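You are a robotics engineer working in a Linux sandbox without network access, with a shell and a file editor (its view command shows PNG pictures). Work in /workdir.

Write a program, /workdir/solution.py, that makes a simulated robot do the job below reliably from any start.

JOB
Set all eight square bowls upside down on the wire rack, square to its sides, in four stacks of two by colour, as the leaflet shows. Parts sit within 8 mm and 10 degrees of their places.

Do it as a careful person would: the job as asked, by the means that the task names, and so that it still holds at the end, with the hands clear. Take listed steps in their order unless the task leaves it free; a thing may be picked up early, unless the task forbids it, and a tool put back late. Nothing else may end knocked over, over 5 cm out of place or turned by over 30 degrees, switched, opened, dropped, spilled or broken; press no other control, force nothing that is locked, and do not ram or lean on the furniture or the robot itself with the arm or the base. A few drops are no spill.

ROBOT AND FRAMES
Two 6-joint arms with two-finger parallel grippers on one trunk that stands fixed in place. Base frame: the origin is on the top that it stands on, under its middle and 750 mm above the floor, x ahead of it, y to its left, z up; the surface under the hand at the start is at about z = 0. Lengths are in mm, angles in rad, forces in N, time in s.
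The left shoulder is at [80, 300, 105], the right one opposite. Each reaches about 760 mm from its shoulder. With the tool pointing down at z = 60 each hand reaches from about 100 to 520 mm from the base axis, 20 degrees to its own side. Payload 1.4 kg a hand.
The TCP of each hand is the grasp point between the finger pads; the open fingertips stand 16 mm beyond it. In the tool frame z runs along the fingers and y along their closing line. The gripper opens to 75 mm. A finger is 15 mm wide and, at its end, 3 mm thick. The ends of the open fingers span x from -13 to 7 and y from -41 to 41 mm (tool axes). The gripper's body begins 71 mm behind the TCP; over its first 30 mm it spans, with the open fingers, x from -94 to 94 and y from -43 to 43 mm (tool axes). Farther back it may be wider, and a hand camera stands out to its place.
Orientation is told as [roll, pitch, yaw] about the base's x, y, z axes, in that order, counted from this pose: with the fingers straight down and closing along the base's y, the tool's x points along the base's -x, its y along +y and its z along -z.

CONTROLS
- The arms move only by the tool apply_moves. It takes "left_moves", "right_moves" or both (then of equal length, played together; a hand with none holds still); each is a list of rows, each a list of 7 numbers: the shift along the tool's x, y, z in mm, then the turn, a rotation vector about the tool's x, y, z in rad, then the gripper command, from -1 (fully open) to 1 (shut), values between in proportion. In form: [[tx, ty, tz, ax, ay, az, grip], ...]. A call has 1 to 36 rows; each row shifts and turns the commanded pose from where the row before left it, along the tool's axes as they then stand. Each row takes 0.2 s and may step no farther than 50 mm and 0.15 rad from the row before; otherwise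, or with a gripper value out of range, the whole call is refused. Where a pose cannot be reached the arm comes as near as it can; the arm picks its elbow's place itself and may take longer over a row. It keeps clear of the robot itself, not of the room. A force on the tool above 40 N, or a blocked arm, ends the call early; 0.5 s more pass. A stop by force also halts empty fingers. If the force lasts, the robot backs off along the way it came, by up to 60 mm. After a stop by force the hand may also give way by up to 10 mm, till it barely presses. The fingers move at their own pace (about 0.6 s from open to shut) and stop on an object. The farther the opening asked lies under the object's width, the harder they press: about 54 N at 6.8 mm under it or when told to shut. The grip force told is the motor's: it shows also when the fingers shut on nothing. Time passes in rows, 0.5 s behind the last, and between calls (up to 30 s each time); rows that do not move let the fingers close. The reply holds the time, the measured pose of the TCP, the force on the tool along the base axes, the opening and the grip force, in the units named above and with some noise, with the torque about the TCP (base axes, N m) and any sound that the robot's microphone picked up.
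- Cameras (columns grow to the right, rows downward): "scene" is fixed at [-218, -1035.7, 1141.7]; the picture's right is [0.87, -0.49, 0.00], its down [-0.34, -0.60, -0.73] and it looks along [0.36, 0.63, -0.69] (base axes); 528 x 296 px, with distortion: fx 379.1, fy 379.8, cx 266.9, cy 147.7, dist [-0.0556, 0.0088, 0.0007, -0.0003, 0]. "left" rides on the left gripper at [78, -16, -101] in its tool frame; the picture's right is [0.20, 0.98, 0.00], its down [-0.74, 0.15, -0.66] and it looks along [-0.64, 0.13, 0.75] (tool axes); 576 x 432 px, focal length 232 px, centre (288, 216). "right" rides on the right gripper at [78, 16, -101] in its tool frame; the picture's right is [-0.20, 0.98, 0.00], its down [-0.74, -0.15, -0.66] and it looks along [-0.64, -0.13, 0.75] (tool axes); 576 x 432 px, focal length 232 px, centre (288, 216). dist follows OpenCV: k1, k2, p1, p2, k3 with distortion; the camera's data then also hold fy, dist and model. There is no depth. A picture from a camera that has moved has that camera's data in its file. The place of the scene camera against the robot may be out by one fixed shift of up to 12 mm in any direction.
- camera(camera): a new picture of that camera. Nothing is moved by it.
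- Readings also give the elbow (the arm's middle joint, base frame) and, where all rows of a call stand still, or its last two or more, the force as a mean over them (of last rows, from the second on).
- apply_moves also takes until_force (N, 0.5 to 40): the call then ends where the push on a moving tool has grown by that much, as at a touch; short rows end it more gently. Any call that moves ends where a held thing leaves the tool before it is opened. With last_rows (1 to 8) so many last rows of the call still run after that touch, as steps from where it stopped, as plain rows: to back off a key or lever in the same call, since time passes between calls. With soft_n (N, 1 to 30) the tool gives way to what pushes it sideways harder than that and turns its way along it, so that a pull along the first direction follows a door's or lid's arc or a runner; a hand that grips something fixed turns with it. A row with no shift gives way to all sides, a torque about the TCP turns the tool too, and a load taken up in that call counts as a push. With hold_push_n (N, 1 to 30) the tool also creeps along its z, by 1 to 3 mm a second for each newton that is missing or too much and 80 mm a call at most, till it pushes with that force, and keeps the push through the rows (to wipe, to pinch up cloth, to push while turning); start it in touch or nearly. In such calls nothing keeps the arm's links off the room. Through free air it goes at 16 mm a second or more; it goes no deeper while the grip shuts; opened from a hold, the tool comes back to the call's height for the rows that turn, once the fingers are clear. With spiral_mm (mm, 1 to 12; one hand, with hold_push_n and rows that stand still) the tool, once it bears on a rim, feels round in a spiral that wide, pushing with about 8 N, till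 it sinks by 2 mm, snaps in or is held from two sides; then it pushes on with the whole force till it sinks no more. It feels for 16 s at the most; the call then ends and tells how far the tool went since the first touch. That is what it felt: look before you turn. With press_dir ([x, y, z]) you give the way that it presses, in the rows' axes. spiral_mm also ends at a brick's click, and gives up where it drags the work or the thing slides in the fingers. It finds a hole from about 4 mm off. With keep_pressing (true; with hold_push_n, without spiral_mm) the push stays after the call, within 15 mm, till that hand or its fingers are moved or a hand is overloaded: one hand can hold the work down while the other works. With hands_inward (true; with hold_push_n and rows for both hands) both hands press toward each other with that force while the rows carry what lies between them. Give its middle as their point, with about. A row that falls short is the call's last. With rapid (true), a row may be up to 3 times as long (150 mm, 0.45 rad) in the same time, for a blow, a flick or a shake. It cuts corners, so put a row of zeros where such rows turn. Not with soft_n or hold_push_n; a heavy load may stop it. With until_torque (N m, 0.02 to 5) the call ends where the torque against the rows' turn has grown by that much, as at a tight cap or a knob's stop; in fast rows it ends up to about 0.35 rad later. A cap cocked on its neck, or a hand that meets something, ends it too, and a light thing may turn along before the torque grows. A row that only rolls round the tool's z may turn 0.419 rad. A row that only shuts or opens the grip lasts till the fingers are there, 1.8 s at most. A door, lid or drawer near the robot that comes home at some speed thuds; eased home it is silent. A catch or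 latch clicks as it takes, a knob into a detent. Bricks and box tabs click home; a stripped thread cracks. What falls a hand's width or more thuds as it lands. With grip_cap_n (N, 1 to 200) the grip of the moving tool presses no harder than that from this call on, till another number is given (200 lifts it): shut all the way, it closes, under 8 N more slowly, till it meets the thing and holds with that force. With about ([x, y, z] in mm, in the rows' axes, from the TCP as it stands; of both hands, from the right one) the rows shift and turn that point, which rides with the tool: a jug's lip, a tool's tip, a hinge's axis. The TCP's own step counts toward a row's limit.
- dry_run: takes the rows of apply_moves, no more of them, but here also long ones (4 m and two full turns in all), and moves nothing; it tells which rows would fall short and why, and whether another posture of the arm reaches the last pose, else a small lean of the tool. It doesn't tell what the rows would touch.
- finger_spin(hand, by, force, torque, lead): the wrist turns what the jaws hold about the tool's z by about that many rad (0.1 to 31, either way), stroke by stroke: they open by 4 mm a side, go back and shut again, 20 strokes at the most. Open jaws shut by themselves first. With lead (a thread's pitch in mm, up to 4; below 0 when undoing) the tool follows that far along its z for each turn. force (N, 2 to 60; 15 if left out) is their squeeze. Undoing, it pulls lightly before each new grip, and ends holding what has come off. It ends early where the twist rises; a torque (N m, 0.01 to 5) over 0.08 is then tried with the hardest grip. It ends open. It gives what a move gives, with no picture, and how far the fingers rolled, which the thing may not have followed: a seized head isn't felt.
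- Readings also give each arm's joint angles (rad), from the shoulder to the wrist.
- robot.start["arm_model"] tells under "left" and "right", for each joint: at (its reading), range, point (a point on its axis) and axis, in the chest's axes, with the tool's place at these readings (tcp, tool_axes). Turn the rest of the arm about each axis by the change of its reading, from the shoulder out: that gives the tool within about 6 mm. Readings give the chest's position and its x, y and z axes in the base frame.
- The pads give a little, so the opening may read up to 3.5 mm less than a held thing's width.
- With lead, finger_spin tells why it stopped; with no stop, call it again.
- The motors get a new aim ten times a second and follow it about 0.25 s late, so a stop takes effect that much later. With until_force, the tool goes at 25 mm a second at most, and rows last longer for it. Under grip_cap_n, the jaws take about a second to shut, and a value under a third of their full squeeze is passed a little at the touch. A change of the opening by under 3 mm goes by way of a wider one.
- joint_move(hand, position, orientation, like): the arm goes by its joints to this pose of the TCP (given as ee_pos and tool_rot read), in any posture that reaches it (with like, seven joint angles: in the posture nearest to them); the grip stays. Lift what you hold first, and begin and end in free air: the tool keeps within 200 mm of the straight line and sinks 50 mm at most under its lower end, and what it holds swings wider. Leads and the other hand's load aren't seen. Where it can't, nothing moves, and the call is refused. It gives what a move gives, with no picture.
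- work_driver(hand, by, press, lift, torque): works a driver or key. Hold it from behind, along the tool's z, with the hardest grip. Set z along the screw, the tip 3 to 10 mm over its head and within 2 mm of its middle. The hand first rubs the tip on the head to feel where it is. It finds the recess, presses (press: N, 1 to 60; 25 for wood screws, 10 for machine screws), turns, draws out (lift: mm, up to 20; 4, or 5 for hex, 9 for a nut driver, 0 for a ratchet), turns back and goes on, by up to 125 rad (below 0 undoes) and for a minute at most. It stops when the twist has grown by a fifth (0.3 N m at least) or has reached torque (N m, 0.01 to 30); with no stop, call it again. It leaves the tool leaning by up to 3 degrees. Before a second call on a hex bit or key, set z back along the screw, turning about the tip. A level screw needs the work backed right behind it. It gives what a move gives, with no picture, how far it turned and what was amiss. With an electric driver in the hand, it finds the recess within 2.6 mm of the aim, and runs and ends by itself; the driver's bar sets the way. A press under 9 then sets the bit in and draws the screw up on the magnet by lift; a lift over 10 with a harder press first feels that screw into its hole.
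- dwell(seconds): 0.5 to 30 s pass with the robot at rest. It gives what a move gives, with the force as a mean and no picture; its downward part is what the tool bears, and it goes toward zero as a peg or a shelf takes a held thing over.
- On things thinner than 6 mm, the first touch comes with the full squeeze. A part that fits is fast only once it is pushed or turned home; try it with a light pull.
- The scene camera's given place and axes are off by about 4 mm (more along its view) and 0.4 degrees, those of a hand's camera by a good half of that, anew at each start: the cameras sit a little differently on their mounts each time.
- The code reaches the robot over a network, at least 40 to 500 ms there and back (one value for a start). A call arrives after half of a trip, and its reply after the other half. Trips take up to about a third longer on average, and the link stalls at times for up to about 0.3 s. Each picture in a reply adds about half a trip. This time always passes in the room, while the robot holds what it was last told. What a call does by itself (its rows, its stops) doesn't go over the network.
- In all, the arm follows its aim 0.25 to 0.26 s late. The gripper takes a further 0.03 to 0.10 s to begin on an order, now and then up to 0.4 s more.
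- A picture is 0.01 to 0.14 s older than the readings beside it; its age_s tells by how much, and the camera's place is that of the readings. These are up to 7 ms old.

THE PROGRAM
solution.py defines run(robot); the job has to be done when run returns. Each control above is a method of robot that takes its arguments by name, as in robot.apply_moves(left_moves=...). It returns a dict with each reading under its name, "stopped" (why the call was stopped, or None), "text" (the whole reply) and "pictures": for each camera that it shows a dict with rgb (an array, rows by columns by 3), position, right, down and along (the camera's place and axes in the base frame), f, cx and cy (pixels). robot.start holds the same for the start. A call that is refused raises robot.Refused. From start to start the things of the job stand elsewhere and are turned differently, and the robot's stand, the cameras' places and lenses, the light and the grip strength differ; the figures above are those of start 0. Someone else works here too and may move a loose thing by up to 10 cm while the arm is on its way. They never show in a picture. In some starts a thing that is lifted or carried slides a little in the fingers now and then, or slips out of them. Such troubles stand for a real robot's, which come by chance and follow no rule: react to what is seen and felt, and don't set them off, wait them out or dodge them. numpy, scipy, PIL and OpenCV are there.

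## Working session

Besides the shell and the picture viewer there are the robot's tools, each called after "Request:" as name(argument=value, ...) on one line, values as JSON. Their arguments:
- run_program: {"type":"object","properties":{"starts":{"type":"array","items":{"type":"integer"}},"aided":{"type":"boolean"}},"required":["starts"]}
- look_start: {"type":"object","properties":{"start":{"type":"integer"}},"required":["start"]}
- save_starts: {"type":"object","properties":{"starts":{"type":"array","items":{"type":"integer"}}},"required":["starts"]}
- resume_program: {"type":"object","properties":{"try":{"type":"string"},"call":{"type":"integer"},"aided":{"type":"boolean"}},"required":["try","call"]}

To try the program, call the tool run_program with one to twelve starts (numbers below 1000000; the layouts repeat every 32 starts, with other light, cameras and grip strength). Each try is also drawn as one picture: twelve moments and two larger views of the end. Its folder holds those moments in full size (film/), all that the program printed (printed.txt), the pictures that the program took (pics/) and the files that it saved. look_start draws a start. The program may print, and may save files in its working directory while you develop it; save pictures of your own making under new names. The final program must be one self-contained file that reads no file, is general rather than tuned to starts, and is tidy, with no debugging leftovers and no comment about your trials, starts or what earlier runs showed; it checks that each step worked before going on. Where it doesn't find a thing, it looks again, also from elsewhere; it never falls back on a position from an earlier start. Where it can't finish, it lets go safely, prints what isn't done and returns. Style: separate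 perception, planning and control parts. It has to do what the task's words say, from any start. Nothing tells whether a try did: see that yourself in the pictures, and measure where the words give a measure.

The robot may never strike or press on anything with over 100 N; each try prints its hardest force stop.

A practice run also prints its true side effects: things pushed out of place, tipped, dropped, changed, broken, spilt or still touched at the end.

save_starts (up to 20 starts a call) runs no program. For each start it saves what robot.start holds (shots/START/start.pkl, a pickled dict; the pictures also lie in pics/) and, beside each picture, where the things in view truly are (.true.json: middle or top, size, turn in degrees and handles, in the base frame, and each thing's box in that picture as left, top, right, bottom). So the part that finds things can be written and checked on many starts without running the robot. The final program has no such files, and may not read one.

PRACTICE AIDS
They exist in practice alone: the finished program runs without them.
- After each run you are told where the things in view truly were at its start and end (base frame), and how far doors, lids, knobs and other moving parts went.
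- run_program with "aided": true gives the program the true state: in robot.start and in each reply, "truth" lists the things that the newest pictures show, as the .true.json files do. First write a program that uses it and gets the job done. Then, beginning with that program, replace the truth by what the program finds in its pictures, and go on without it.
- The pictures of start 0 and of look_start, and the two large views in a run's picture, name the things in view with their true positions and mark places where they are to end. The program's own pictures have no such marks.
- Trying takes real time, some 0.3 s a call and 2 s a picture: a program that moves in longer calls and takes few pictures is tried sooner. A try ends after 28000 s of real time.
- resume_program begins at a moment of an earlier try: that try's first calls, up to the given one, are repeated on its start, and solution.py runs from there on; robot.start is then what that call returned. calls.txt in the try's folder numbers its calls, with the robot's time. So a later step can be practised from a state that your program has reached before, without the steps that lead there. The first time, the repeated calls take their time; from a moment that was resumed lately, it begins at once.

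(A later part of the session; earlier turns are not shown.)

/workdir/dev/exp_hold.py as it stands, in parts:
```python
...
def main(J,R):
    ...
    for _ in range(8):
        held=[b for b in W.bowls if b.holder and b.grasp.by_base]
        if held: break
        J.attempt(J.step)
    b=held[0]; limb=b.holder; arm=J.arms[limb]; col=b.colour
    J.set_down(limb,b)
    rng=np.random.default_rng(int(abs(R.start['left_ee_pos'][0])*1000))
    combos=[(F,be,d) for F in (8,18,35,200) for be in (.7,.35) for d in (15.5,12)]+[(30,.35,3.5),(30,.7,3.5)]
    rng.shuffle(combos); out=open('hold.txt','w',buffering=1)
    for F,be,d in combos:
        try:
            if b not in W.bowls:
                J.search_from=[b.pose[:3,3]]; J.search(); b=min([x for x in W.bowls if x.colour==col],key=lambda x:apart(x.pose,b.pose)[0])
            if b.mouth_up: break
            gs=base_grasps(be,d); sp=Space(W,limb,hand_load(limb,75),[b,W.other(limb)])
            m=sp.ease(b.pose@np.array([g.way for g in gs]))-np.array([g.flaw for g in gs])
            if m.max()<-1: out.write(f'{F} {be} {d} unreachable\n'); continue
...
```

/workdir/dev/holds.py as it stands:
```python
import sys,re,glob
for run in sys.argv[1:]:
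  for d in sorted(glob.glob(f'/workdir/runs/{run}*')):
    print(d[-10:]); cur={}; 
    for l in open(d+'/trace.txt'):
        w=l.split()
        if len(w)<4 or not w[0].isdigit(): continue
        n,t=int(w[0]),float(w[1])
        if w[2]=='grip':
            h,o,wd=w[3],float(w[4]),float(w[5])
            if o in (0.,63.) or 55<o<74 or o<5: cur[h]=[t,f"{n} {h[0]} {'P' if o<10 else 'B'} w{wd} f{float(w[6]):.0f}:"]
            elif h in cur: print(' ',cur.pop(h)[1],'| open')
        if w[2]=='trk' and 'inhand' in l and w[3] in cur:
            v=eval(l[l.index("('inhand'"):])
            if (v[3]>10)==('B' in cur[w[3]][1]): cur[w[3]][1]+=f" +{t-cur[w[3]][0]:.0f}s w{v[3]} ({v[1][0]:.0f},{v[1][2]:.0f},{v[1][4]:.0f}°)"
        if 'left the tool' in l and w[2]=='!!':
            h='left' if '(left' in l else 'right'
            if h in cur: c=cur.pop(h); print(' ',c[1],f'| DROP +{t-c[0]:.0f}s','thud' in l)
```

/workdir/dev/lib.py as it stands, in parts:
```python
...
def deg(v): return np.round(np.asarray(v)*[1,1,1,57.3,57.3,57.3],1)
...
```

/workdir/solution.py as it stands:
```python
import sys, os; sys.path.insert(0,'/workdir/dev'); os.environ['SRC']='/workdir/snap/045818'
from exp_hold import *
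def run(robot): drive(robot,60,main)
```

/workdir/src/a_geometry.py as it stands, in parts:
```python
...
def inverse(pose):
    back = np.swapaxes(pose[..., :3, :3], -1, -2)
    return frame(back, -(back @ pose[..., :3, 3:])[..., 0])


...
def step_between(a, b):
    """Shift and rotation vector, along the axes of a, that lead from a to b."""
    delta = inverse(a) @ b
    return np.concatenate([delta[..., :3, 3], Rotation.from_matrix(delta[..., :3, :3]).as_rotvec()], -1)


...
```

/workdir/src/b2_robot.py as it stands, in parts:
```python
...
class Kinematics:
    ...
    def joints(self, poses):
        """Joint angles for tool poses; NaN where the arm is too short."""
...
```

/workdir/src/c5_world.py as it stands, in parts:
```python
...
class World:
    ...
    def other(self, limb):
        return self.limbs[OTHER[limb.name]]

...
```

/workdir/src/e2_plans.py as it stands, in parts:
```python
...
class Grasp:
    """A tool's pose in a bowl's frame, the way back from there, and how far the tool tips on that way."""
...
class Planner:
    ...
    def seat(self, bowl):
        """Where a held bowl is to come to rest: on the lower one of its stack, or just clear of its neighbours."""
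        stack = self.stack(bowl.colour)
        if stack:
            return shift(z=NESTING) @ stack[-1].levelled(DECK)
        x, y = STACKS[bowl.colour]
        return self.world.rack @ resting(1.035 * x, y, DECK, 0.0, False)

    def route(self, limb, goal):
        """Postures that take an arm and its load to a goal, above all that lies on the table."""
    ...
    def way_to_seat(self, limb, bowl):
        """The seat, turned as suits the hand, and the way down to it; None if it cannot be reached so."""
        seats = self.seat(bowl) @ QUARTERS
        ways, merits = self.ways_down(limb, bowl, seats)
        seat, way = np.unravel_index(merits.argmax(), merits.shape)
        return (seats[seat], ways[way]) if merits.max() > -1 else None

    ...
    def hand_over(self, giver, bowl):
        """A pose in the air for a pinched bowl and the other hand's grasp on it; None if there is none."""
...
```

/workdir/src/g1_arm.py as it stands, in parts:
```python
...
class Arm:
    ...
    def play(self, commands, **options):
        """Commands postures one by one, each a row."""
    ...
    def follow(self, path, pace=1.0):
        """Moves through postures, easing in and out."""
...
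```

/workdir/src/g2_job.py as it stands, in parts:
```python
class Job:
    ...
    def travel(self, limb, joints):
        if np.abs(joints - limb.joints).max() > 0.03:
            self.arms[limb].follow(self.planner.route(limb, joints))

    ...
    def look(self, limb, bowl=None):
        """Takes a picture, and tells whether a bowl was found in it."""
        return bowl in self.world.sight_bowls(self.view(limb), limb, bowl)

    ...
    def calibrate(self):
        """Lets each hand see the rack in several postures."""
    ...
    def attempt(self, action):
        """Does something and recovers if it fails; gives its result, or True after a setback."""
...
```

```bash
cd /workdir; python - <<'E'
s=open('dev/exp_hold.py').read()
s=s.replace("    rng.shuffle(combos);","    rng.shuffle(combos); combos=[c for c in combos if c[2]>15][:7]+[c for c in combos if c[2]==12][:3]+[c for c in combos if c[2]<5][:1];")
open('dev/exp_hold.py','w').write(s)
E
free -m | head -2
```

```text
               total        used        free      shared  buff/cache   available
Mem:            3984         318        3194          13         697        3666
```

Request:
run_program(starts=[4,5,6,7,8,9], aided=true)

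```text
start 4: the program ran to its end; ended at 486 s after 168 calls; force stops 0; side effects: blue bowl is still touched; picture: runs/017_start4/film.png
truly, at the start (base frame, mm): square bowl middle [255.0, 307.0, 22.0], turned 115.0 degrees; square bowl middle [395.0, -386.0, 22.0], turned -127.0 degrees; square bowl middle [222.0, 514.0, 22.0], turned -145.0 degrees; square bowl middle [427.0, -182.0, 22.0], turned -85.0 degrees; square bowl middle [498.0, 367.0, 22.0], turned -168.0 degrees; square bowl middle [294.0, -225.0, 22.0], turned 161.0 degrees; square bowl middle [469.0, 578.0, 22.0], turned -50.0 degrees; square bowl middle [231.0, -398.0, 22.0], turned 85.0 degrees; bowl leaflet middle [608.0, -346.0, 133.0], turned -85.0 degrees; wire rack middle [383.0, 62.0, 86.0], turned -90.0 degrees
truly, at the end (base frame, mm): square bowl middle [255.0, 307.0, 22.0], turned 115.0 degrees; square bowl middle [395.0, -386.0, 22.0], turned -127.0 degrees; square bowl middle [222.0, 514.0, 22.0], turned -145.0 degrees; square bowl middle [427.0, -182.0, 22.0], turned -85.0 degrees; square bowl middle [498.0, 367.0, 22.0], turned -168.0 degrees; square bowl middle [294.0, -225.0, 22.0], turned 161.0 degrees; square bowl middle [366.0, -301.0, 230.0], turned -92.0 degrees; square bowl middle [231.0, -398.0, 22.0], turned 85.0 degrees; bowl leaflet middle [608.0, -346.0, 133.0], turned -85.0 degrees; wire rack middle [383.0, 62.0, 86.0], turned -90.0 degrees

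start 5: the program ran to its end; ended at 519 s after 189 calls; force stops 0; side effects: blue bowl is still touched; picture: runs/017_start5/film.png
truly, at the start (base frame, mm): square bowl middle [240.0, 219.0, 22.0], turned -100.0 degrees; square bowl middle [395.0, -529.0, 22.0], turned 119.0 degrees; square bowl middle [243.0, 387.0, 22.0], turned 117.0 degrees; square bowl middle [400.0, -364.0, 22.0], turned -44.0 degrees; square bowl middle [457.0, 263.0, 22.0], turned -11.0 degrees; square bowl middle [233.0, -319.0, 22.0], turned -147.0 degrees; square bowl middle [481.0, 419.0, 22.0], turned -23.0 degrees; square bowl middle [263.0, -480.0, 22.0], turned -90.0 degrees; bowl leaflet middle [618.0, -416.0, 133.0], turned -90.0 degrees; wire rack middle [383.0, -38.0, 86.0], turned -90.0 degrees
truly, at the end (base frame, mm): square bowl middle [240.0, 219.0, 22.0], turned -100.0 degrees; square bowl middle [395.0, -529.0, 22.0], turned 119.0 degrees; square bowl middle [243.0, 387.0, 22.0], turned 117.0 degrees; square bowl middle [400.0, -364.0, 22.0], turned -44.0 degrees; square bowl middle [457.0, 263.0, 22.0], turned -11.0 degrees; square bowl middle [233.0, -319.0, 22.0], turned -147.0 degrees; square bowl middle [365.0, -303.0, 220.0], turned 4.0 degrees; square bowl middle [263.0, -480.0, 22.0], turned -90.0 degrees; wire rack middle [383.0, -38.0, 86.0], turned -90.0 degrees; bowl leaflet middle [618.0, -416.0, 133.0], turned -90.0 degrees

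start 6: the program ran to its end; ended at 186 s after 76 calls; force stops 0; side effects: none; picture: runs/017_start6/film.png
truly, at the start (base frame, mm): square bowl middle [276.0, 212.0, 22.0], turned -72.0 degrees; square bowl middle [433.0, -455.0, 22.0], turned -70.0 degrees; square bowl middle [261.0, 415.0, 22.0], turned -10.0 degrees; square bowl middle [374.0, -318.0, 22.0], turned 17.0 degrees; square bowl middle [479.0, 248.0, 22.0], turned -78.0 degrees; square bowl middle [172.0, -186.0, 22.0], turned -42.0 degrees; square bowl middle [466.0, 430.0, 22.0], turned 179.0 degrees; square bowl middle [291.0, -480.0, 22.0], turned 1.0 degrees; bowl leaflet middle [618.0, -416.0, 133.0], turned -90.0 degrees; wire rack middle [383.0, -38.0, 86.0], turned -90.0 degrees
truly, at the end (base frame, mm): square bowl middle [276.0, 212.0, 22.0], turned -72.0 degrees; square bowl middle [433.0, -455.0, 22.0], turned -70.0 degrees; square bowl middle [261.0, 415.0, 22.0], turned -10.0 degrees; square bowl middle [374.0, -318.0, 22.0], turned 17.0 degrees; square bowl middle [479.0, 248.0, 22.0], turned -78.0 degrees; square bowl middle [172.0, -186.0, 22.0], turned -42.0 degrees; square bowl middle [558.0, 35.0, 63.0], turned -116.0 degrees; square bowl middle [291.0, -480.0, 22.0], turned 1.0 degrees; wire rack middle [383.0, -38.0, 86.0], turned -90.0 degrees
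low
    self.play(commands + commands[-1:])
    ~~~~~~~~~^^^^^^^^^^^^^^^^^^^^^^^^^^
  File "/workdir/snap/045818/g1_arm.py", line 52, in play
    self.call("apply_moves", **{self.limb.name + "_moves": rows}, **options)
    ~~~~~~~~~^^^^^^^^^^^^^^^^^^^^^^^^^^^^^^^^^^^^^^^^^^^^^^^^^^^^^^^^^^^^^^^
  File "/workdir/snap/045818/g1_arm.py", line 25, in call
    raise Setback(f"the {self.limb.name} arm stopped short: {reply['stopped'] or 'out of reach'}")
lib.Setback: the right arm stopped short: stopped in row 32 (right hand): the held thing left the tool; the commanded pose is now the measured one

start 7: the program ran to its end; ended at 254 s after 106 calls; force stops 0; side effects: none; picture: runs/017_start7/film.png
truly, at the start (base frame, mm): square bowl middle [303.0, 206.0, 22.0], turned -71.0 degrees; square bowl middle [432.0, -472.0, 22.0], turned -89.0 degrees; square bowl middle [361.0, 472.0, 22.0], turned 106.0 degrees; square bowl middle [405.0, -284.0, 22.0], turned 13.0 degrees; square bowl middle [571.0, 215.0, 22.0], turned -70.0 degrees; square bowl middle [256.0, -278.0, 22.0], turned -113.0 degrees; square bowl middle [519.0, 428.0, 22.0], turned -49.0 degrees; square bowl middle [231.0, -456.0, 22.0], turned -176.0 degrees; bowl leaflet middle [618.0, -402.0, 133.0], turned -89.0 degrees; wire rack middle [383.0, -38.0, 86.0], turned -90.0 degrees
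truly, at the end (base frame, mm): square bowl middle [303.0, 206.0, 22.0], turned -71.0 degrees; square bowl middle [432.0, -472.0, 22.0], turned -89.0 degrees; square bowl middle [361.0, 472.0, 22.0], turned 106.0 degrees; square bowl middle [405.0, -284.0, 22.0], turned 13.0 degrees; square bowl middle [571.0, 215.0, 22.0], turned -70.0 degrees; square bowl middle [265.0, -294.0, 22.0], turned -117.0 degrees; square bowl middle [202.0, -199.0, 22.0], turned 91.0 degrees; square bowl middle [231.0, -456.0, 22.0], turned -176.0 degrees; wire rack middle [386.0, -39.0, 86.0], turned -89.0 degrees

start 8: the program ran to its end; ended at 168 s after 58 calls; force stops 0; side effects: none; picture: runs/017_start8/film.png
truly, at the start (base frame, mm): square bowl middle [224.0, 224.0, 22.0], turned 17.0 degrees; square bowl middle [428.0, -418.0, 22.0], turned -82.0 degrees; square bowl middle [248.0, 363.0, 22.0], turned -63.0 degrees; square bowl middle [442.0, -292.0, 22.0], turned -90.0 degrees; square bowl middle [476.0, 268.0, 22.0], turned 139.0 degrees; square bowl middle [296.0, -319.0, 22.0], turned -10.0 degrees; square bowl middle [408.0, 484.0, 22.0], turned 87.0 degrees; square bowl middle [265.0, -451.0, 22.0], turned -69.0 degrees; bowl leaflet middle [608.0, -379.0, 133.0], turned -90.0 degrees; wire rack middle [383.0, -38.0, 86.0], turned -90.0 degrees
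truly, at the end (base frame, mm): square bowl middle [224.0, 224.0, 22.0], turned 17.0 degrees; square bowl middle [428.0, -418.0, 22.0], turned -82.0 degrees; square bowl middle [248.0, 363.0, 22.0], turned -63.0 degrees; square bowl middle [442.0, -292.0, 22.0], turned -90.0 degrees; square bowl middle [296.0, -319.0, 22.0], turned -10.0 degrees; square bowl middle [330.0, -145.0, 171.0], turned 21.0 degrees; square bowl middle [265.0, -451.0, 22.0], turned -69.0 degrees; wire rack middle [383.0, -38.0, 86.0], turned -90.0 degrees
low
    self.play(commands + commands[-1:])
    ~~~~~~~~~^^^^^^^^^^^^^^^^^^^^^^^^^^
  File "/workdir/snap/045818/g1_arm.py", line 52, in play
    self.call("apply_moves", **{self.limb.name + "_moves": rows}, **options)
    ~~~~~~~~~^^^^^^^^^^^^^^^^^^^^^^^^^^^^^^^^^^^^^^^^^^^^^^^^^^^^^^^^^^^^^^^
  File "/workdir/snap/045818/g1_arm.py", line 25, in call
    raise Setback(f"the {self.limb.name} arm stopped short: {reply['stopped'] or 'out of reach'}")
lib.Setback: the right arm stopped short: stopped in row 27 (right hand): the held thing left the tool; the commanded pose is now the measured one

start 9: the program ran to its end; ended at 465 s after 175 calls; force stops 0; side effects: blue bowl is still touched; picture: runs/017_start9/film.png
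truly, at the start (base frame, mm): square bowl middle [231.0, 223.0, 22.0], turned -140.0 degrees; square bowl middle [390.0, -504.0, 22.0], turned -89.0 degrees; square bowl middle [225.0, 392.0, 22.0], turned 27.0 degrees; square bowl middle [395.0, -289.0, 22.0], turned -8.0 degrees; square bowl middle [506.0, 251.0, 22.0], turned 168.0 degrees; square bowl middle [263.0, -316.0, 22.0], turned 168.0 degrees; square bowl middle [370.0, 353.0, 22.0], turned 169.0 degrees; square bowl middle [217.0, -518.0, 22.0], turned -117.0 degrees; bowl leaflet middle [613.0, -428.0, 133.0], turned -89.0 degrees; wire rack middle [383.0, -38.0, 86.0], turned -90.0 degrees
truly, at the end (base frame, mm): square bowl middle [231.0, 223.0, 22.0], turned -140.0 degrees; square bowl middle [390.0, -504.0, 22.0], turned -89.0 degrees; square bowl middle [225.0, 392.0, 22.0], turned 27.0 degrees; square bowl middle [395.0, -289.0, 22.0], turned -8.0 degrees; square bowl middle [506.0, 251.0, 22.0], turned 168.0 degrees; square bowl middle [263.0, -316.0, 22.0], turned 168.0 degrees; square bowl middle [356.0, -302.0, 232.0], turned -180.0 degrees; square bowl middle [217.0, -518.0, 22.0], turned -117.0 degrees; wire rack middle [375.0, -3.0, 86.0], turned -98.0 degrees; bowl leaflet middle [613.0, -428.0, 133.0], turned -89.0 degrees
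```

```bash
cd /workdir; for d in runs/017*; do echo $d $(stat -c %y $d/solution.py | cut -c12-19) $(stat -c %y $d/trace.txt | cut -c12-19); done; grep -H . runs/017*/hold.txt | sed 's/runs.017_start//; s/.hold.txt//' | sort -t: -k2,2V
```

```text
runs/017_start4 05:02:06 05:15:51
runs/017_start5 05:04:14 05:19:01
runs/017_start6 05:02:10 05:07:48
runs/017_start7 05:02:11 05:09:52
runs/017_start8 05:04:21 05:08:54
runs/017_start9 05:02:11 05:16:19
9:8 0.35 15.5 unreachable
9:35 0.35 15.5 unreachable
9:F8 b0.7 d15.5 h12.7 f12 w 73.9 73.9 73.9 73.9 73.8 73.8 73.8 t275 f11
5:F18 b0.7 d15.5 h13.6 f15 w 74.1 74.1 74.1 74.0 74.0 74.0 74.0 t300 f14
4:F18 b0.35 d15.5 h12.9 f13 w 74.4 74.4 74.4 74.4 74.4 74.4 74.4 t293 f13
5:F35 b0.35 d15.5 h13.5 f32 w 74.1 74.1 74.1 74.1 74.1 74.1 74.1 t246 f31
4:F200 b0.7 d15.5 h11.9 f53 w 73.3 73.3 73.3 73.2 73.2 73.0 72.8 t240 f50
```

```bash
cd /workdir; python dev/holds.py 017; for s in 4 9; do echo S$s; grep -vE " rack |new " runs/017_start$s/trace.txt | awk '$1>60' | grep -E "blue|==|!!|grip|PRINT" | sed 's/est .*err/err/' | cut -c1-150 | head -32; done; cat runs/017_start7/hold.txt; tail -5 runs/017_start7/trace.txt | cut -c1-200
```

```text
017_start4
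  45 l P w2.2 f60: +3s w2.2 (-1,1,0°) +16s w2.2 (-2,1,1°) | open
  57 r B w72.8 f54: +4s w72.8 (-4,3,-0°) +27s w72.7 (-4,3,-1°) | open
  75 r B w73.3 f53: | open
  90 r B w74.4 f13: | open
017_start5
  53 l P w2.4 f55: +2s w2.4 (0,-1,-1°) +14s w2.4 (-1,1,0°) | open
  66 r B w72.9 f54: +4s w72.8 (-2,1,-0°) +25s w72.8 (-2,1,-0°) | open
  85 r B w74.1 f32: | open
  103 r B w74.1 f15: | open
017_start6
  57 l P w2.7 f50: +2s w2.4 (1,1,0°) +15s w2.4 (0,1,1°) | open
  70 r B w72.3 f44: +3s w72.3 (-3,1,-0°) | DROP +23s True
017_start7
  50 l P w2.6 f53: +2s w2.6 (-0,3,0°) +12s w2.6 (-0,1,-0°) | open
  63 r B w73.3 f53: +3s w73.3 (0,-0,-0°) +22s w73.2 (0,-0,-0°) | open
017_start8
  41 l P w2.2 f56: +3s w2.2 (-1,1,-0°) +16s w2.2 (-1,0,1°) | open
  52 r B w72.8 f50: +4s w72.8 (1,-1,-0°) | DROP +22s False
017_start9
  60 l P w2.3 f60: +2s w2.3 (-0,2,-0°) +16s w2.3 (-1,2,0°) | open
  74 r B w72.7 f56: +3s w72.7 (-3,3,-0°) +18s w72.8 (-3,2,0°) | open
  97 r B w73.9 f12: | open
S4
 65  181.1   trk right blue True m 0.94 s 0.90 err [-0.1 -3.6  2.6] ttilt 180 ('inhand', [-3.7, -0.0, 3.3, 0.1, -0.6, 0.8], 'w', 72.7)
 67  185.6   grip right 75.0 75.2 0.0 [-0.3, 1.0, -0.4]
 69  188.2   trk right blue True m 0.96 s 0.56 err [-2.7 -2.7  2.5] ttilt 180 0.0
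 71  193.6   trk right blue True m 1.00 s 0.57 err [-1.3 -3.9  2.6] ttilt 180 0.0
 73  196.2   trk right blue True m 0.99 s 1.00 err [-1.3 -2.   1.7] ttilt 180 0.0
 75  199.7   grip right 63 73.3 53.1 [2.4, -0.6, 4.9]
 83  242.5   grip right 75 75.0 0.2 [-0.1, 1.0, 2.2]
 85  245.1   trk right blue True m 0.97 s 0.61 err [-1.2 -3.3  2.7] ttilt 180 0.0
 88  249.6   trk right blue True m 0.99 s 1.00 err [-1.5 -1.4  1.5] ttilt 180 0.0
 90  253.1   grip right 63 74.4 13.3 [-1.8, -2.2, 4.3]
 98  295.5   grip right 75 74.4 13.2 [0.9, 2.1, 1.6]
101  302.6   trk right blue False m 0.00 s 0.62 err [ -4.5  -5.4 -64.5] ttilt 160 0.0
101  302.6 == search
103  305.6   trk right blue True m 1.00 s 0.53 err [ 1.  -4.7 -0.7] ttilt 0 0.0
107  314.5   trk right blue True m 0.94 s 0.99 err [-2.7 -4.   1.8] ttilt 0 0.0
112  332.1   trk right blue True m 0.93 s 0.80 err [-4.7 -5.8  0.1] ttilt 0 0.0
123  366.6   trk right blue True m 1.00 s 1.00 err [-3.4 -8.6  3.3] ttilt 0 0.0
139  411.9   trk right blue True m 0.99 s 0.71 err [-1.5 -4.7  0.4] ttilt 0 0.0
141  415.2   trk right blue True m 1.00 s 0.80 err [ 0.5 -2.6 -1. ] ttilt 0 0.0
143  419.6   trk right blue True m 0.72 s 0.99 err [-1.2 -8.7  2.1] ttilt 0 0.0
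S9
 62  155.7   trk left blue True m 0.94 s 0.88 err [-4.4  1.4  1.1] ttilt 2 ('inhand', [-0.4, -0.3, 1.9, 3.0, -0.3, 2.6], 'w', 2.3)
 62  155.7 == hand_over left blue  
 65  169.4   trk left blue True m 0.98 s 0.82 err [-3.7 -2.4  2.4] ttilt 104 ('inhand', [-0.6, -0.4, 1.9, 2.6, 0.2, 2.0], 'w', 2.3)
 65  169.4   grip right 75.0 74.9 0.1 [-0.4, -0.8, -0.5]
 68  179.8   trk right blue True m 0.96 s 0.60 err [-3.6 -1.9  5.5] ttilt 104 ('inhand', [-1.0, -3.9, 1.6, 2.6, -1.4, 2.0], 'w', 2.3)
 72  183.4   trk right blue True m 0.99 s 0.84 err [-2.8 -1.6  4.5] ttilt 104 ('inhand', [-1.8, -3.2, 0.4, 0.5, 0.1, 1.6], 'w', 2.3)
 74  186.3   grip right 63.0 72.7 55.7 [3.1, -0.6, 0.7]
 75  187.4   grip left 36.0 36.3 0.1 [0.6, -1.8, -1.4]
 77  189.4   trk right blue True m 0.97 s 0.91 err [-2.1 -1.7  4.9] ttilt 104 ('inhand', [-2.6, -0.4, 2.6, -0.6, -0.1, 0.0], 'w', 72.7)
 77  189.4 == set_down right blue
 80  204.4   trk right blue True m 0.96 s 0.91 err [-1.4 -2.   1.6] ttilt 179 ('inhand', [-2.7, -0.1, 2.3, -0.3, 0.5, 0.3], 'w', 72.8)
 83  208.5   grip right 75.0 75.0 0.0 [-1.5, -1.4, 4.4]
 85  210.9   trk right blue False m 0.00 s 0.60 err [ -1.5  -0.3 -65. ] ttilt 180 0.0
 85  210.9 == search
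 86  213.7 !! apply_moves None ['heard: thud']
 93  230.7   trk right blue True m 0.96 s 0.57 err [-1.6 -2.2  0.6] ttilt 180 0.0
 95  232.8   trk right blue True m 0.94 s 0.97 err [-0.8 -3.   0.7] ttilt 180 0.0
 97  235.6   grip right 63 73.9 12.1 [0.0, -1.8, 3.7]
105  277.5   grip right 75 73.8 12.1 [-1.8, 0.3, 2.3]
107  279.8   trk right blue False m 0.00 s 0.59 err [  0.2  -1.  -64.3] ttilt 179 0.0
107  279.8 == search
109  285.1   trk right blue True m 1.00 s 0.86 err [ 2.3 -3.   0.2] ttilt 0 0.0
119  313.3   trk right blue None m 0.58 s 0.80 err [ 1.8 -2.8  0.2] ttilt 0 0.0
127  339.8   trk right blue None m 0.70 s 0.72 err [ 0.5 -3.8  0.2] ttilt 0 0.0
150  400.0   trk right blue True m 1.00 s 0.52 err [-78.1  49.1   0.1] ttilt 0 0.0
164  444.1   trk right blue None m 0.42 s 1.00 err [-78.1  49.1   0.1] ttilt 0 0.0
101  236.6   trk left yellow True m 1.00 s 0.93 est [-85.6 241.9  22.1] tilt 0 err [-6.9 -4.5  0.1] ttilt 0 0.0
106  254.4   trk right green True m 1.00 s 0.49 est [-118.6 -257.4   23.7] tilt 1 err [ 6.9 -4.5  1.7] ttilt 0 0.0
106  254.4   trk right pink True m 0.94 s 0.67 est [  22.2 -244.9   22.6] tilt 1 err [7.4 0.4 0.6] ttilt 0 0.0
106  254.4   new right blue m 0.98 s 0.97 est [-182. -163.   23.] tilt 0 err [ 4.7 -6.2  1. ] ttilt 0
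106  254.4 cal [-0.1  0.8 -0.7  0.2 -1.1  0.3] [ 0.1 -0.2  0.7] [ 0.2 -0.7 -0.2  0.3 -3.  -0.8] [-0.3  0.6 -2.4]
```

View /workdir/runs/017_start6/film.png

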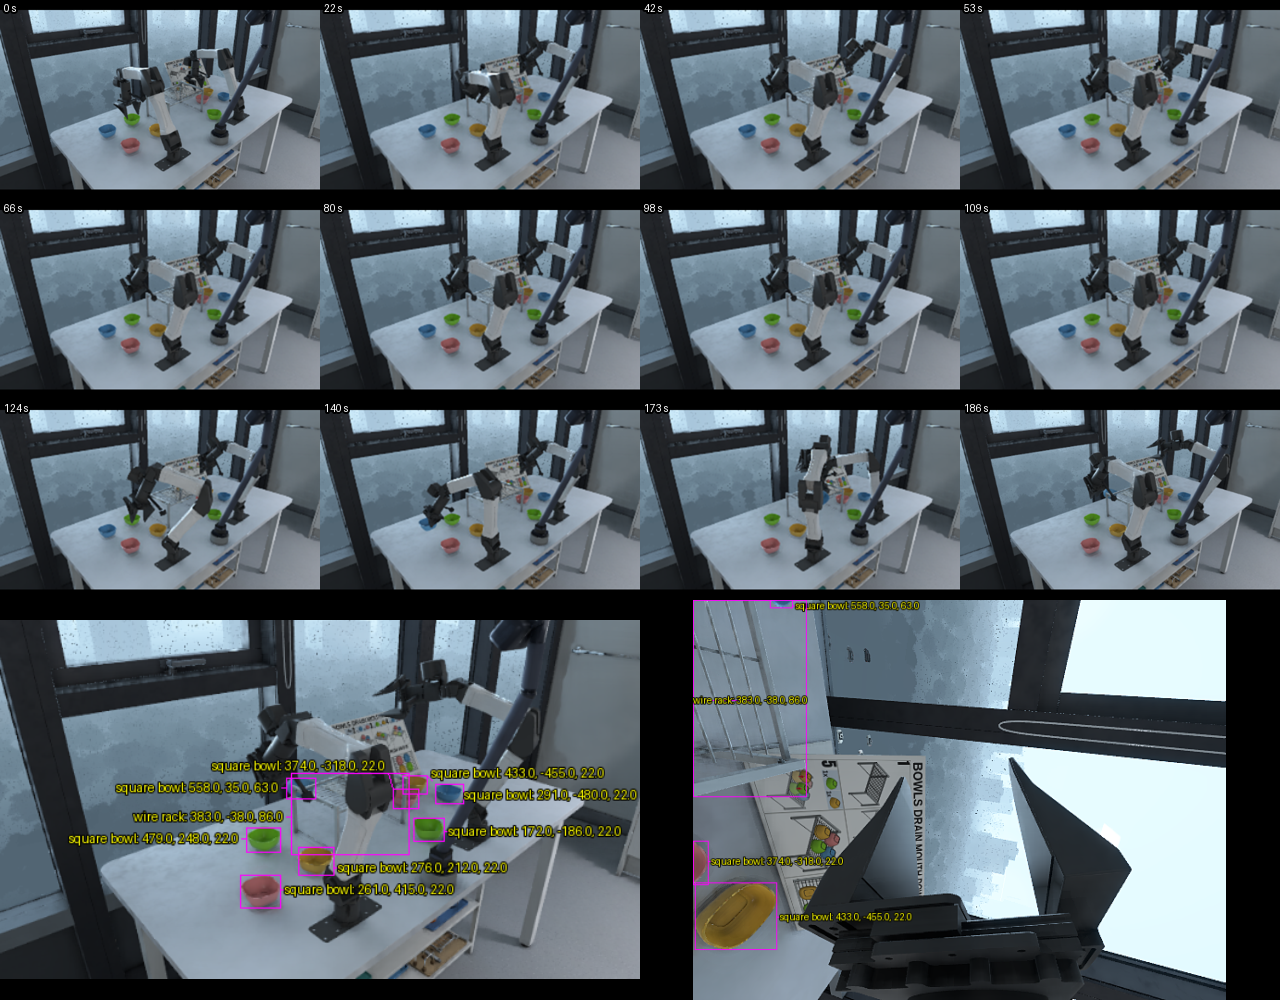

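```bash
cd /workdir
sed -n '68,77p' runs/017_start6/calls.txt | cut -c1-330; awk '$1>=66' runs/017_start6/trace.txt | cut -c1-200 | head -14
```

```text
68 160.1 s camera
69 162.0 s apply_moves
70 163.1 s apply_moves
71 164.3 s apply_moves
72 166.5 s apply_moves
73 166.5 s camera
74 173.1 s apply_moves
75 178.6 s apply_moves
76 186.3 s apply_moves
 67  160.1   settle right 2 [3.7 0.5] [1.3 0.4]
 68  160.1   trk right blue True m 1.00 s 0.84 est [-173.   144.1  236.3] tilt 98 err [-3.  -1.9  4.3] ttilt 99 ('inhand', [1.6, -0.6, 1.3, 0.5, 0.9, 0.9], 'w', 2.4)
 68  160.1   trk right yellow True m 1.00 s 0.38 est [-112.   254.1   25. ] tilt 1 err [-5.   4.1  3. ] ttilt 0 0.0
 68  160.1   trk right green True m 1.00 s 0.68 est [ 93.8 291.8  24.2] tilt 0 err [-2.2  5.8  2.2] ttilt 0 0.0
 70  163.1   grip right 63.0 72.3 44.3 [4.3, 1.3, 0.7]
 71  164.3   grip left 36.0 36.4 0.1 [-0.8, -1.0, 1.6]
 73  166.5   trk right blue True m 1.00 s 0.91 est [-173.6  144.6  235.3] tilt 98 err [-3.6 -2.4  4.3] ttilt 99 ('inhand', [-3.1, -0.1, 1.2, -1.2, -0.5, -0.7], 'w', 72.3)
 73  166.5   trk right green True m 1.00 s 0.72 est [ 94.  292.5  23.5] tilt 0 err [-2.   6.5  1.5] ttilt 0 0.0
 73  166.5 == set_down right blue
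 76  186.3 !! apply_moves stopped in row 32 (right hand): the held thing left the tool; the commanded pose is now the measured one ['heard: thud', 'stopped in row 32 (right hand): the held thing left 
 76  186.3 Traceback (most recent call last):
  File "/workdir/dev/drive.py", line 58, in drive
    try: main(J,R) if main else J.run()
         ~~~~^^^^^
```

```bash
cd /workdir; cat > dev/exp_hold.py <<'E'
from drive import *
def main(J,R):
    W,P=J.world,J.planner
    mode={0:(71.,200),1:(63.,12),2:(71.,200),3:(63.,30)}[int(os.getcwd().split('start')[-1])%4]
    for g in BASE_GRASPS: g.closing=mode[0]
    Grasp.holds=lambda s,w: w>71.6 if s.by_base else 1.2<w<9
    for limb,arm in J.arms.items():
        arm.grip=lambda o,F=200,f=arm.grip: f(o,mode[1] if o==mode[0] else F)
    J.calibrate()
    for _ in range(8):
        held=[b for b in W.bowls if b.holder and b.grasp.by_base]
        if held: break
        J.attempt(J.step)
    b=held[0]; limb=b.holder; arm=J.arms[limb]; out=open('hold.txt','w',buffering=1)
    q0=limb.joints; seat,way=P.way_to_seat(limb,b); q1=limb.model.joints(seat@way.at(FAR))
    J.travel(W.other(limb),RESTS[W.other(limb).name][1]); path=P.route(limb,q1)
    def phase(name,n,pace):
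        out.write(f"\n{name} f{R.last[limb.name+'_grasp_force']:.0f} {limb.width}:")
        for k in range(n):
            arm.follow(path if k%2==0 else path[::-1],pace); out.write(f' {limb.width}')
        J.look(limb,b); out.write(f" f{R.last[limb.name+'_grasp_force']:.0f} {deg(step_between(b.grasp.held,inverse(b.local)))}")
    try:
        phase(str(mode),12,1.)
        arm.opening=62.; arm.play([arm.command]*3,grip_cap_n=200)
        phase('full slow',2,.4); phase('full',12,1.)
    except Setback as e: out.write(f' {e}')
E
```

```text
(no output)
```

Request:
run_program(starts=[6,8,1,3], aided=true)

```text
start 6: the program ran to its end; ended at 246 s after 115 calls; force stops 0; side effects: blue bowl is still touched; picture: runs/018_start6/film.png
truly, at the start (base frame, mm): square bowl middle [276.0, 212.0, 22.0], turned -72.0 degrees; square bowl middle [433.0, -455.0, 22.0], turned -70.0 degrees; square bowl middle [261.0, 415.0, 22.0], turned -10.0 degrees; square bowl middle [374.0, -318.0, 22.0], turned 17.0 degrees; square bowl middle [479.0, 248.0, 22.0], turned -78.0 degrees; square bowl middle [172.0, -186.0, 22.0], turned -42.0 degrees; square bowl middle [466.0, 430.0, 22.0], turned 179.0 degrees; square bowl middle [291.0, -480.0, 22.0], turned 1.0 degrees; bowl leaflet middle [618.0, -416.0, 133.0], turned -90.0 degrees; wire rack middle [383.0, -38.0, 86.0], turned -90.0 degrees
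truly, at the end (base frame, mm): square bowl middle [276.0, 212.0, 22.0], turned -72.0 degrees; square bowl middle [433.0, -455.0, 22.0], turned -70.0 degrees; square bowl middle [261.0, 415.0, 22.0], turned -10.0 degrees; square bowl middle [374.0, -318.0, 22.0], turned 17.0 degrees; square bowl middle [479.0, 248.0, 22.0], turned -78.0 degrees; square bowl middle [172.0, -186.0, 22.0], turned -42.0 degrees; square bowl middle [185.0, 73.0, 81.0], turned -49.0 degrees; square bowl middle [291.0, -480.0, 22.0], turned 1.0 degrees; wire rack middle [383.0, -38.0, 86.0], turned -90.0 degrees; bowl leaflet middle [618.0, -416.0, 133.0], turned -90.0 degrees
73 the left arm stopped short: stopped in row 2 (right hand): the held thing left the tool; the commanded pose is now the measured one
75 the blue bowl has left the fingers
100 the left arm stopped short: stopped in row 2 (right hand): the held thing left the tool; the commanded pose is now the measured one
102 the blue bowl has left the fingers
Traceback (most recent call last):
  File "/workdir/dev/drive.py", line 58, in drive
    try: main(J,R) if main else J.run()
         ~~~~^^^^^
  File "/workdir/dev/exp_hold.py", line 14, in main
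    b=held[0]; limb=b.holder; arm=J.arms[limb]; out=open('hold.txt','w',buffering=1)
      ~~~~^^^
IndexError: list index out of range

start 8: the program ran to its end; ended at 187 s after 65 calls; force stops 0; side effects: none; picture: runs/018_start8/film.png
truly, at the start (base frame, mm): square bowl middle [224.0, 224.0, 22.0], turned 17.0 degrees; square bowl middle [428.0, -418.0, 22.0], turned -82.0 degrees; square bowl middle [248.0, 363.0, 22.0], turned -63.0 degrees; square bowl middle [442.0, -292.0, 22.0], turned -90.0 degrees; square bowl middle [476.0, 268.0, 22.0], turned 139.0 degrees; square bowl middle [296.0, -319.0, 22.0], turned -10.0 degrees; square bowl middle [408.0, 484.0, 22.0], turned 87.0 degrees; square bowl middle [265.0, -451.0, 22.0], turned -69.0 degrees; bowl leaflet middle [608.0, -379.0, 133.0], turned -90.0 degrees; wire rack middle [383.0, -38.0, 86.0], turned -90.0 degrees
truly, at the end (base frame, mm): square bowl middle [224.0, 224.0, 22.0], turned 17.0 degrees; square bowl middle [428.0, -418.0, 22.0], turned -82.0 degrees; square bowl middle [248.0, 363.0, 22.0], turned -63.0 degrees; square bowl middle [442.0, -292.0, 22.0], turned -90.0 degrees; square bowl middle [476.0, 268.0, 22.0], turned 139.0 degrees; square bowl middle [296.0, -319.0, 22.0], turned -10.0 degrees; square bowl middle [289.0, -48.0, 173.0], turned -56.0 degrees; square bowl middle [265.0, -451.0, 22.0], turned -69.0 degrees; wire rack middle [383.0, -38.0, 86.0], turned -90.0 degrees; bowl leaflet middle [608.0, -379.0, 133.0], turned -90.0 degrees

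start 1: the program ran to its end; ended at 206 s after 68 calls; force stops 0; side effects: none; picture: runs/018_start1/film.png
truly, at the start (base frame, mm): square bowl middle [300.0, 286.0, 22.0], turned -91.0 degrees; square bowl middle [422.0, -405.0, 22.0], turned -124.0 degrees; square bowl middle [251.0, 435.0, 22.0], turned -176.0 degrees; square bowl middle [436.0, -238.0, 22.0], turned -84.0 degrees; square bowl middle [458.0, 320.0, 22.0], turned 138.0 degrees; square bowl middle [245.0, -230.0, 22.0], turned -72.0 degrees; square bowl middle [434.0, 460.0, 22.0], turned 0.0 degrees; square bowl middle [254.0, -420.0, 22.0], turned -35.0 degrees; bowl leaflet middle [616.0, -350.0, 133.0], turned -90.0 degrees; wire rack middle [383.0, 12.0, 86.0], turned -90.0 degrees
truly, at the end (base frame, mm): square bowl middle [300.0, 286.0, 22.0], turned -91.0 degrees; square bowl middle [422.0, -405.0, 22.0], turned -124.0 degrees; square bowl middle [251.0, 435.0, 22.0], turned -176.0 degrees; square bowl middle [436.0, -238.0, 22.0], turned -84.0 degrees; square bowl middle [458.0, 320.0, 22.0], turned 138.0 degrees; square bowl middle [245.0, -230.0, 22.0], turned -72.0 degrees; square bowl middle [396.0, 110.0, 171.0], turned -6.0 degrees; square bowl middle [254.0, -420.0, 22.0], turned -35.0 degrees; wire rack middle [383.0, 12.0, 86.0], turned -90.0 degrees

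start 3: the program ran to its end; ended at 192 s after 67 calls; force stops 0; side effects: none; picture: runs/018_start3/film.png
truly, at the start (base frame, mm): square bowl middle [291.0, 226.0, 22.0], turned -66.0 degrees; square bowl middle [427.0, -412.0, 22.0], turned 176.0 degrees; square bowl middle [285.0, 358.0, 22.0], turned -97.0 degrees; square bowl middle [406.0, -285.0, 22.0], turned 98.0 degrees; square bowl middle [553.0, 216.0, 22.0], turned -128.0 degrees; square bowl middle [221.0, -328.0, 22.0], turned 37.0 degrees; square bowl middle [466.0, 503.0, 22.0], turned -1.0 degrees; square bowl middle [269.0, -539.0, 22.0], turned 37.0 degrees; wire rack middle [383.0, -38.0, 86.0], turned -90.0 degrees; bowl leaflet middle [616.0, -468.0, 133.0], turned -91.0 degrees
truly, at the end (base frame, mm): square bowl middle [291.0, 226.0, 22.0], turned -66.0 degrees; square bowl middle [427.0, -412.0, 22.0], turned 176.0 degrees; square bowl middle [285.0, 358.0, 22.0], turned -97.0 degrees; square bowl middle [406.0, -285.0, 22.0], turned 98.0 degrees; square bowl middle [221.0, -328.0, 22.0], turned 37.0 degrees; square bowl middle [393.0, -9.0, 176.0], turned -63.0 degrees; square bowl middle [269.0, -539.0, 22.0], turned 37.0 degrees; wire rack middle [383.0, -38.0, 86.0], turned -90.0 degrees
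```

```bash
cd /workdir; for d in runs/018*; do echo; echo $d; cat $d/hold.txt; done
```

```text
runs/018_start1

(63.0, 12) f9 74.2: 74.2 74.2 74.2 the right arm stopped short: stopped in row 13 (right hand): the held thing left the tool; the commanded pose is now the measured one
runs/018_start3

(63.0, 30) f28 71.9: 71.7 70.9 the right arm stopped short: stopped in row 19 (right hand): the held thing left the tool; the commanded pose is now the measured one
runs/018_start6

runs/018_start8

(71.0, 200) f24 73.4: the right arm stopped short: stopped in row 24 (right hand): the held thing left the tool; the commanded pose is now the measured onecat: runs/018_start6/hold.txt: No such file or directory
```

```bash
cd /workdir; cat > dev/exp_hold.py <<'E'
from drive import *
def main(J,R):
    W,P=J.world,J.planner
    base=int(os.getcwd().split('start')[-1]) in (0,4,5,9)
    J.calibrate()
    for _ in range(8):
        held=[b for b in W.bowls if b.holder and b.grasp.by_base==base]
        if held: break
        J.attempt(J.step)
    b=held[0]; limb=b.holder; arm=J.arms[limb]; out=open('hold.txt','w',buffering=1)
    if base: seat,way=P.way_to_seat(limb,b); q1=limb.model.joints(seat@way.at(FAR))
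    else: q1=limb.model.joints(P.hand_over(limb,b)[0]@inverse(b.local))
    J.travel(W.other(limb),RESTS[W.other(limb).name][1]); path=P.route(limb,q1)
    def phase(name,n,pace):
        out.write(f"\n{name} f{R.last[limb.name+'_grasp_force']:.0f} {limb.width}:")
        for k in range(n):
            arm.follow(path if k%2==0 else path[::-1],pace); out.write(f' {limb.width}')
            if not base and k%2: J.look(limb,b); out.write(f" {deg(step_between(b.grasp.held,inverse(b.local)))}\n")
        J.look(limb,b); out.write(f" t{R.clock} f{R.last[limb.name+'_grasp_force']:.0f} {deg(step_between(b.grasp.held,inverse(b.local)))}")
    try:
        phase('base' if base else 'pinch',16,1.)
        if not base:
            arm.play([arm.command]*3,grip_cap_n=8); phase('weak',8,1.)
    except Setback as e: out.write(f' {e}')
E
```

```text
(no output)
```

Request:
run_program(starts=[0,4,1,3,5,9], aided=true)

```text
start 0: the program ran to its end; ended at 213 s after 81 calls; force stops 0; side effects: none; picture: runs/019_start0/film.png
truly, at the start (base frame, mm): square bowl middle [244.0, 202.0, 22.0], turned -108.0 degrees; square bowl middle [445.0, -471.0, 22.0], turned 103.0 degrees; square bowl middle [205.0, 362.0, 22.0], turned -33.0 degrees; square bowl middle [437.0, -304.0, 22.0], turned -163.0 degrees; square bowl middle [383.0, 194.0, 22.0], turned -87.0 degrees; square bowl middle [298.0, -298.0, 22.0], turned -50.0 degrees; square bowl middle [447.0, 382.0, 22.0], turned -51.0 degrees; square bowl middle [305.0, -456.0, 22.0], turned -166.0 degrees; bowl leaflet middle [618.0, -416.0, 133.0], turned -90.0 degrees; wire rack middle [383.0, -38.0, 86.0], turned -90.0 degrees
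truly, at the end (base frame, mm): square bowl middle [244.0, 202.0, 22.0], turned -108.0 degrees; square bowl middle [445.0, -471.0, 22.0], turned 103.0 degrees; square bowl middle [205.0, 362.0, 22.0], turned -33.0 degrees; square bowl middle [437.0, -304.0, 22.0], turned -163.0 degrees; square bowl middle [383.0, 194.0, 22.0], turned -87.0 degrees; square bowl middle [298.0, -298.0, 22.0], turned -50.0 degrees; square bowl middle [657.0, -56.0, 65.0], turned -47.0 degrees; square bowl middle [305.0, -456.0, 22.0], turned -166.0 degrees; wire rack middle [383.0, -38.0, 86.0], turned -90.0 degrees; bowl leaflet middle [618.0, -416.0, 133.0], turned -90.0 degrees
33 the blue bowl lies elsewhere than planned
36 the blue bowl lies elsewhere than planned

start 4: the program ran to its end; ended at 185 s after 68 calls; force stops 0; side effects: none; picture: runs/019_start4/film.png
truly, at the start (base frame, mm): square bowl middle [255.0, 307.0, 22.0], turned 115.0 degrees; square bowl middle [395.0, -386.0, 22.0], turned -127.0 degrees; square bowl middle [222.0, 514.0, 22.0], turned -145.0 degrees; square bowl middle [427.0, -182.0, 22.0], turned -85.0 degrees; square bowl middle [498.0, 367.0, 22.0], turned -168.0 degrees; square bowl middle [294.0, -225.0, 22.0], turned 161.0 degrees; square bowl middle [469.0, 578.0, 22.0], turned -50.0 degrees; square bowl middle [231.0, -398.0, 22.0], turned 85.0 degrees; bowl leaflet middle [608.0, -346.0, 133.0], turned -85.0 degrees; wire rack middle [383.0, 62.0, 86.0], turned -90.0 degrees
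truly, at the end (base frame, mm): square bowl middle [255.0, 307.0, 22.0], turned 115.0 degrees; square bowl middle [395.0, -386.0, 22.0], turned -127.0 degrees; square bowl middle [222.0, 514.0, 22.0], turned -145.0 degrees; square bowl middle [427.0, -182.0, 22.0], turned -85.0 degrees; square bowl middle [498.0, 367.0, 22.0], turned -168.0 degrees; square bowl middle [294.0, -225.0, 22.0], turned 161.0 degrees; square bowl middle [426.0, 138.0, 171.0], turned -32.0 degrees; square bowl middle [231.0, -398.0, 22.0], turned 85.0 degrees; wire rack middle [383.0, 62.0, 86.0], turned -90.0 degrees

start 1: the program ran to its end; ended at 384 s after 107 calls; force stops 0; side effects: blue bowl is still touched; picture: runs/019_start1/film.png
truly, at the start (base frame, mm): square bowl middle [300.0, 286.0, 22.0], turned -91.0 degrees; square bowl middle [422.0, -405.0, 22.0], turned -124.0 degrees; square bowl middle [251.0, 435.0, 22.0], turned -176.0 degrees; square bowl middle [436.0, -238.0, 22.0], turned -84.0 degrees; square bowl middle [458.0, 320.0, 22.0], turned 138.0 degrees; square bowl middle [245.0, -230.0, 22.0], turned -72.0 degrees; square bowl middle [434.0, 460.0, 22.0], turned 0.0 degrees; square bowl middle [254.0, -420.0, 22.0], turned -35.0 degrees; bowl leaflet middle [616.0, -350.0, 133.0], turned -90.0 degrees; wire rack middle [383.0, 12.0, 86.0], turned -90.0 degrees
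truly, at the end (base frame, mm): square bowl middle [300.0, 286.0, 22.0], turned -91.0 degrees; square bowl middle [422.0, -405.0, 22.0], turned -124.0 degrees; square bowl middle [251.0, 435.0, 22.0], turned -176.0 degrees; square bowl middle [436.0, -238.0, 22.0], turned -84.0 degrees; square bowl middle [458.0, 320.0, 22.0], turned 138.0 degrees; square bowl middle [245.0, -230.0, 22.0], turned -72.0 degrees; square bowl middle [415.0, 458.0, 74.0], turned 0.0 degrees; square bowl middle [254.0, -420.0, 22.0], turned -35.0 degrees; bowl leaflet middle [616.0, -350.0, 133.0], turned -90.0 degrees; wire rack middle [383.0, 12.0, 86.0], turned -90.0 degrees

start 3: the program ran to its end; ended at 347 s after 112 calls; force stops 0; side effects: blue bowl is still touched; picture: runs/019_start3/film.png
truly, at the start (base frame, mm): square bowl middle [291.0, 226.0, 22.0], turned -66.0 degrees; square bowl middle [427.0, -412.0, 22.0], turned 176.0 degrees; square bowl middle [285.0, 358.0, 22.0], turned -97.0 degrees; square bowl middle [406.0, -285.0, 22.0], turned 98.0 degrees; square bowl middle [553.0, 216.0, 22.0], turned -128.0 degrees; square bowl middle [221.0, -328.0, 22.0], turned 37.0 degrees; square bowl middle [466.0, 503.0, 22.0], turned -1.0 degrees; square bowl middle [269.0, -539.0, 22.0], turned 37.0 degrees; wire rack middle [383.0, -38.0, 86.0], turned -90.0 degrees; bowl leaflet middle [616.0, -468.0, 133.0], turned -91.0 degrees
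truly, at the end (base frame, mm): square bowl middle [291.0, 226.0, 22.0], turned -66.0 degrees; square bowl middle [427.0, -412.0, 22.0], turned 176.0 degrees; square bowl middle [285.0, 358.0, 22.0], turned -97.0 degrees; square bowl middle [406.0, -285.0, 22.0], turned 98.0 degrees; square bowl middle [553.0, 216.0, 22.0], turned -128.0 degrees; square bowl middle [221.0, -328.0, 22.0], turned 37.0 degrees; square bowl middle [443.0, 506.0, 76.0], turned 3.0 degrees; square bowl middle [269.0, -539.0, 22.0], turned 37.0 degrees; bowl leaflet middle [616.0, -468.0, 133.0], turned -91.0 degrees

start 5: the program ran to its end; ended at 332 s after 105 calls; force stops 0; side effects: blue bowl is still touched; picture: runs/019_start5/film.png
truly, at the start (base frame, mm): square bowl middle [240.0, 219.0, 22.0], turned -100.0 degrees; square bowl middle [395.0, -529.0, 22.0], turned 119.0 degrees; square bowl middle [243.0, 387.0, 22.0], turned 117.0 degrees; square bowl middle [400.0, -364.0, 22.0], turned -44.0 degrees; square bowl middle [457.0, 263.0, 22.0], turned -11.0 degrees; square bowl middle [233.0, -319.0, 22.0], turned -147.0 degrees; square bowl middle [481.0, 419.0, 22.0], turned -23.0 degrees; square bowl middle [263.0, -480.0, 22.0], turned -90.0 degrees; bowl leaflet middle [618.0, -416.0, 133.0], turned -90.0 degrees; wire rack middle [383.0, -38.0, 86.0], turned -90.0 degrees
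truly, at the end (base frame, mm): square bowl middle [240.0, 219.0, 22.0], turned -100.0 degrees; square bowl middle [395.0, -529.0, 22.0], turned 119.0 degrees; square bowl middle [243.0, 387.0, 22.0], turned 117.0 degrees; square bowl middle [400.0, -364.0, 22.0], turned -44.0 degrees; square bowl middle [457.0, 263.0, 22.0], turned -11.0 degrees; square bowl middle [233.0, -319.0, 22.0], turned -147.0 degrees; square bowl middle [185.0, 30.0, 190.0], turned -38.0 degrees; square bowl middle [263.0, -480.0, 22.0], turned -90.0 degrees; wire rack middle [383.0, -38.0, 86.0], turned -90.0 degrees

start 9: the program ran to its end; ended at 207 s after 83 calls; force stops 0; side effects: none; picture: runs/019_start9/film.png
truly, at the start (base frame, mm): square bowl middle [231.0, 223.0, 22.0], turned -140.0 degrees; square bowl middle [390.0, -504.0, 22.0], turned -89.0 degrees; square bowl middle [225.0, 392.0, 22.0], turned 27.0 degrees; square bowl middle [395.0, -289.0, 22.0], turned -8.0 degrees; square bowl middle [506.0, 251.0, 22.0], turned 168.0 degrees; square bowl middle [263.0, -316.0, 22.0], turned 168.0 degrees; square bowl middle [370.0, 353.0, 22.0], turned 169.0 degrees; square bowl middle [217.0, -518.0, 22.0], turned -117.0 degrees; bowl leaflet middle [613.0, -428.0, 133.0], turned -89.0 degrees; wire rack middle [383.0, -38.0, 86.0], turned -90.0 degrees
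truly, at the end (base frame, mm): square bowl middle [231.0, 223.0, 22.0], turned -140.0 degrees; square bowl middle [390.0, -504.0, 22.0], turned -89.0 degrees; square bowl middle [225.0, 392.0, 22.0], turned 27.0 degrees; square bowl middle [395.0, -289.0, 22.0], turned -8.0 degrees; square bowl middle [506.0, 251.0, 22.0], turned 168.0 degrees; square bowl middle [263.0, -316.0, 22.0], turned 168.0 degrees; square bowl middle [302.0, 37.0, 172.0], turned -125.0 degrees; square bowl middle [217.0, -518.0, 22.0], turned -117.0 degrees; wire rack middle [383.0, -38.0, 86.0], turned -90.0 degrees
```

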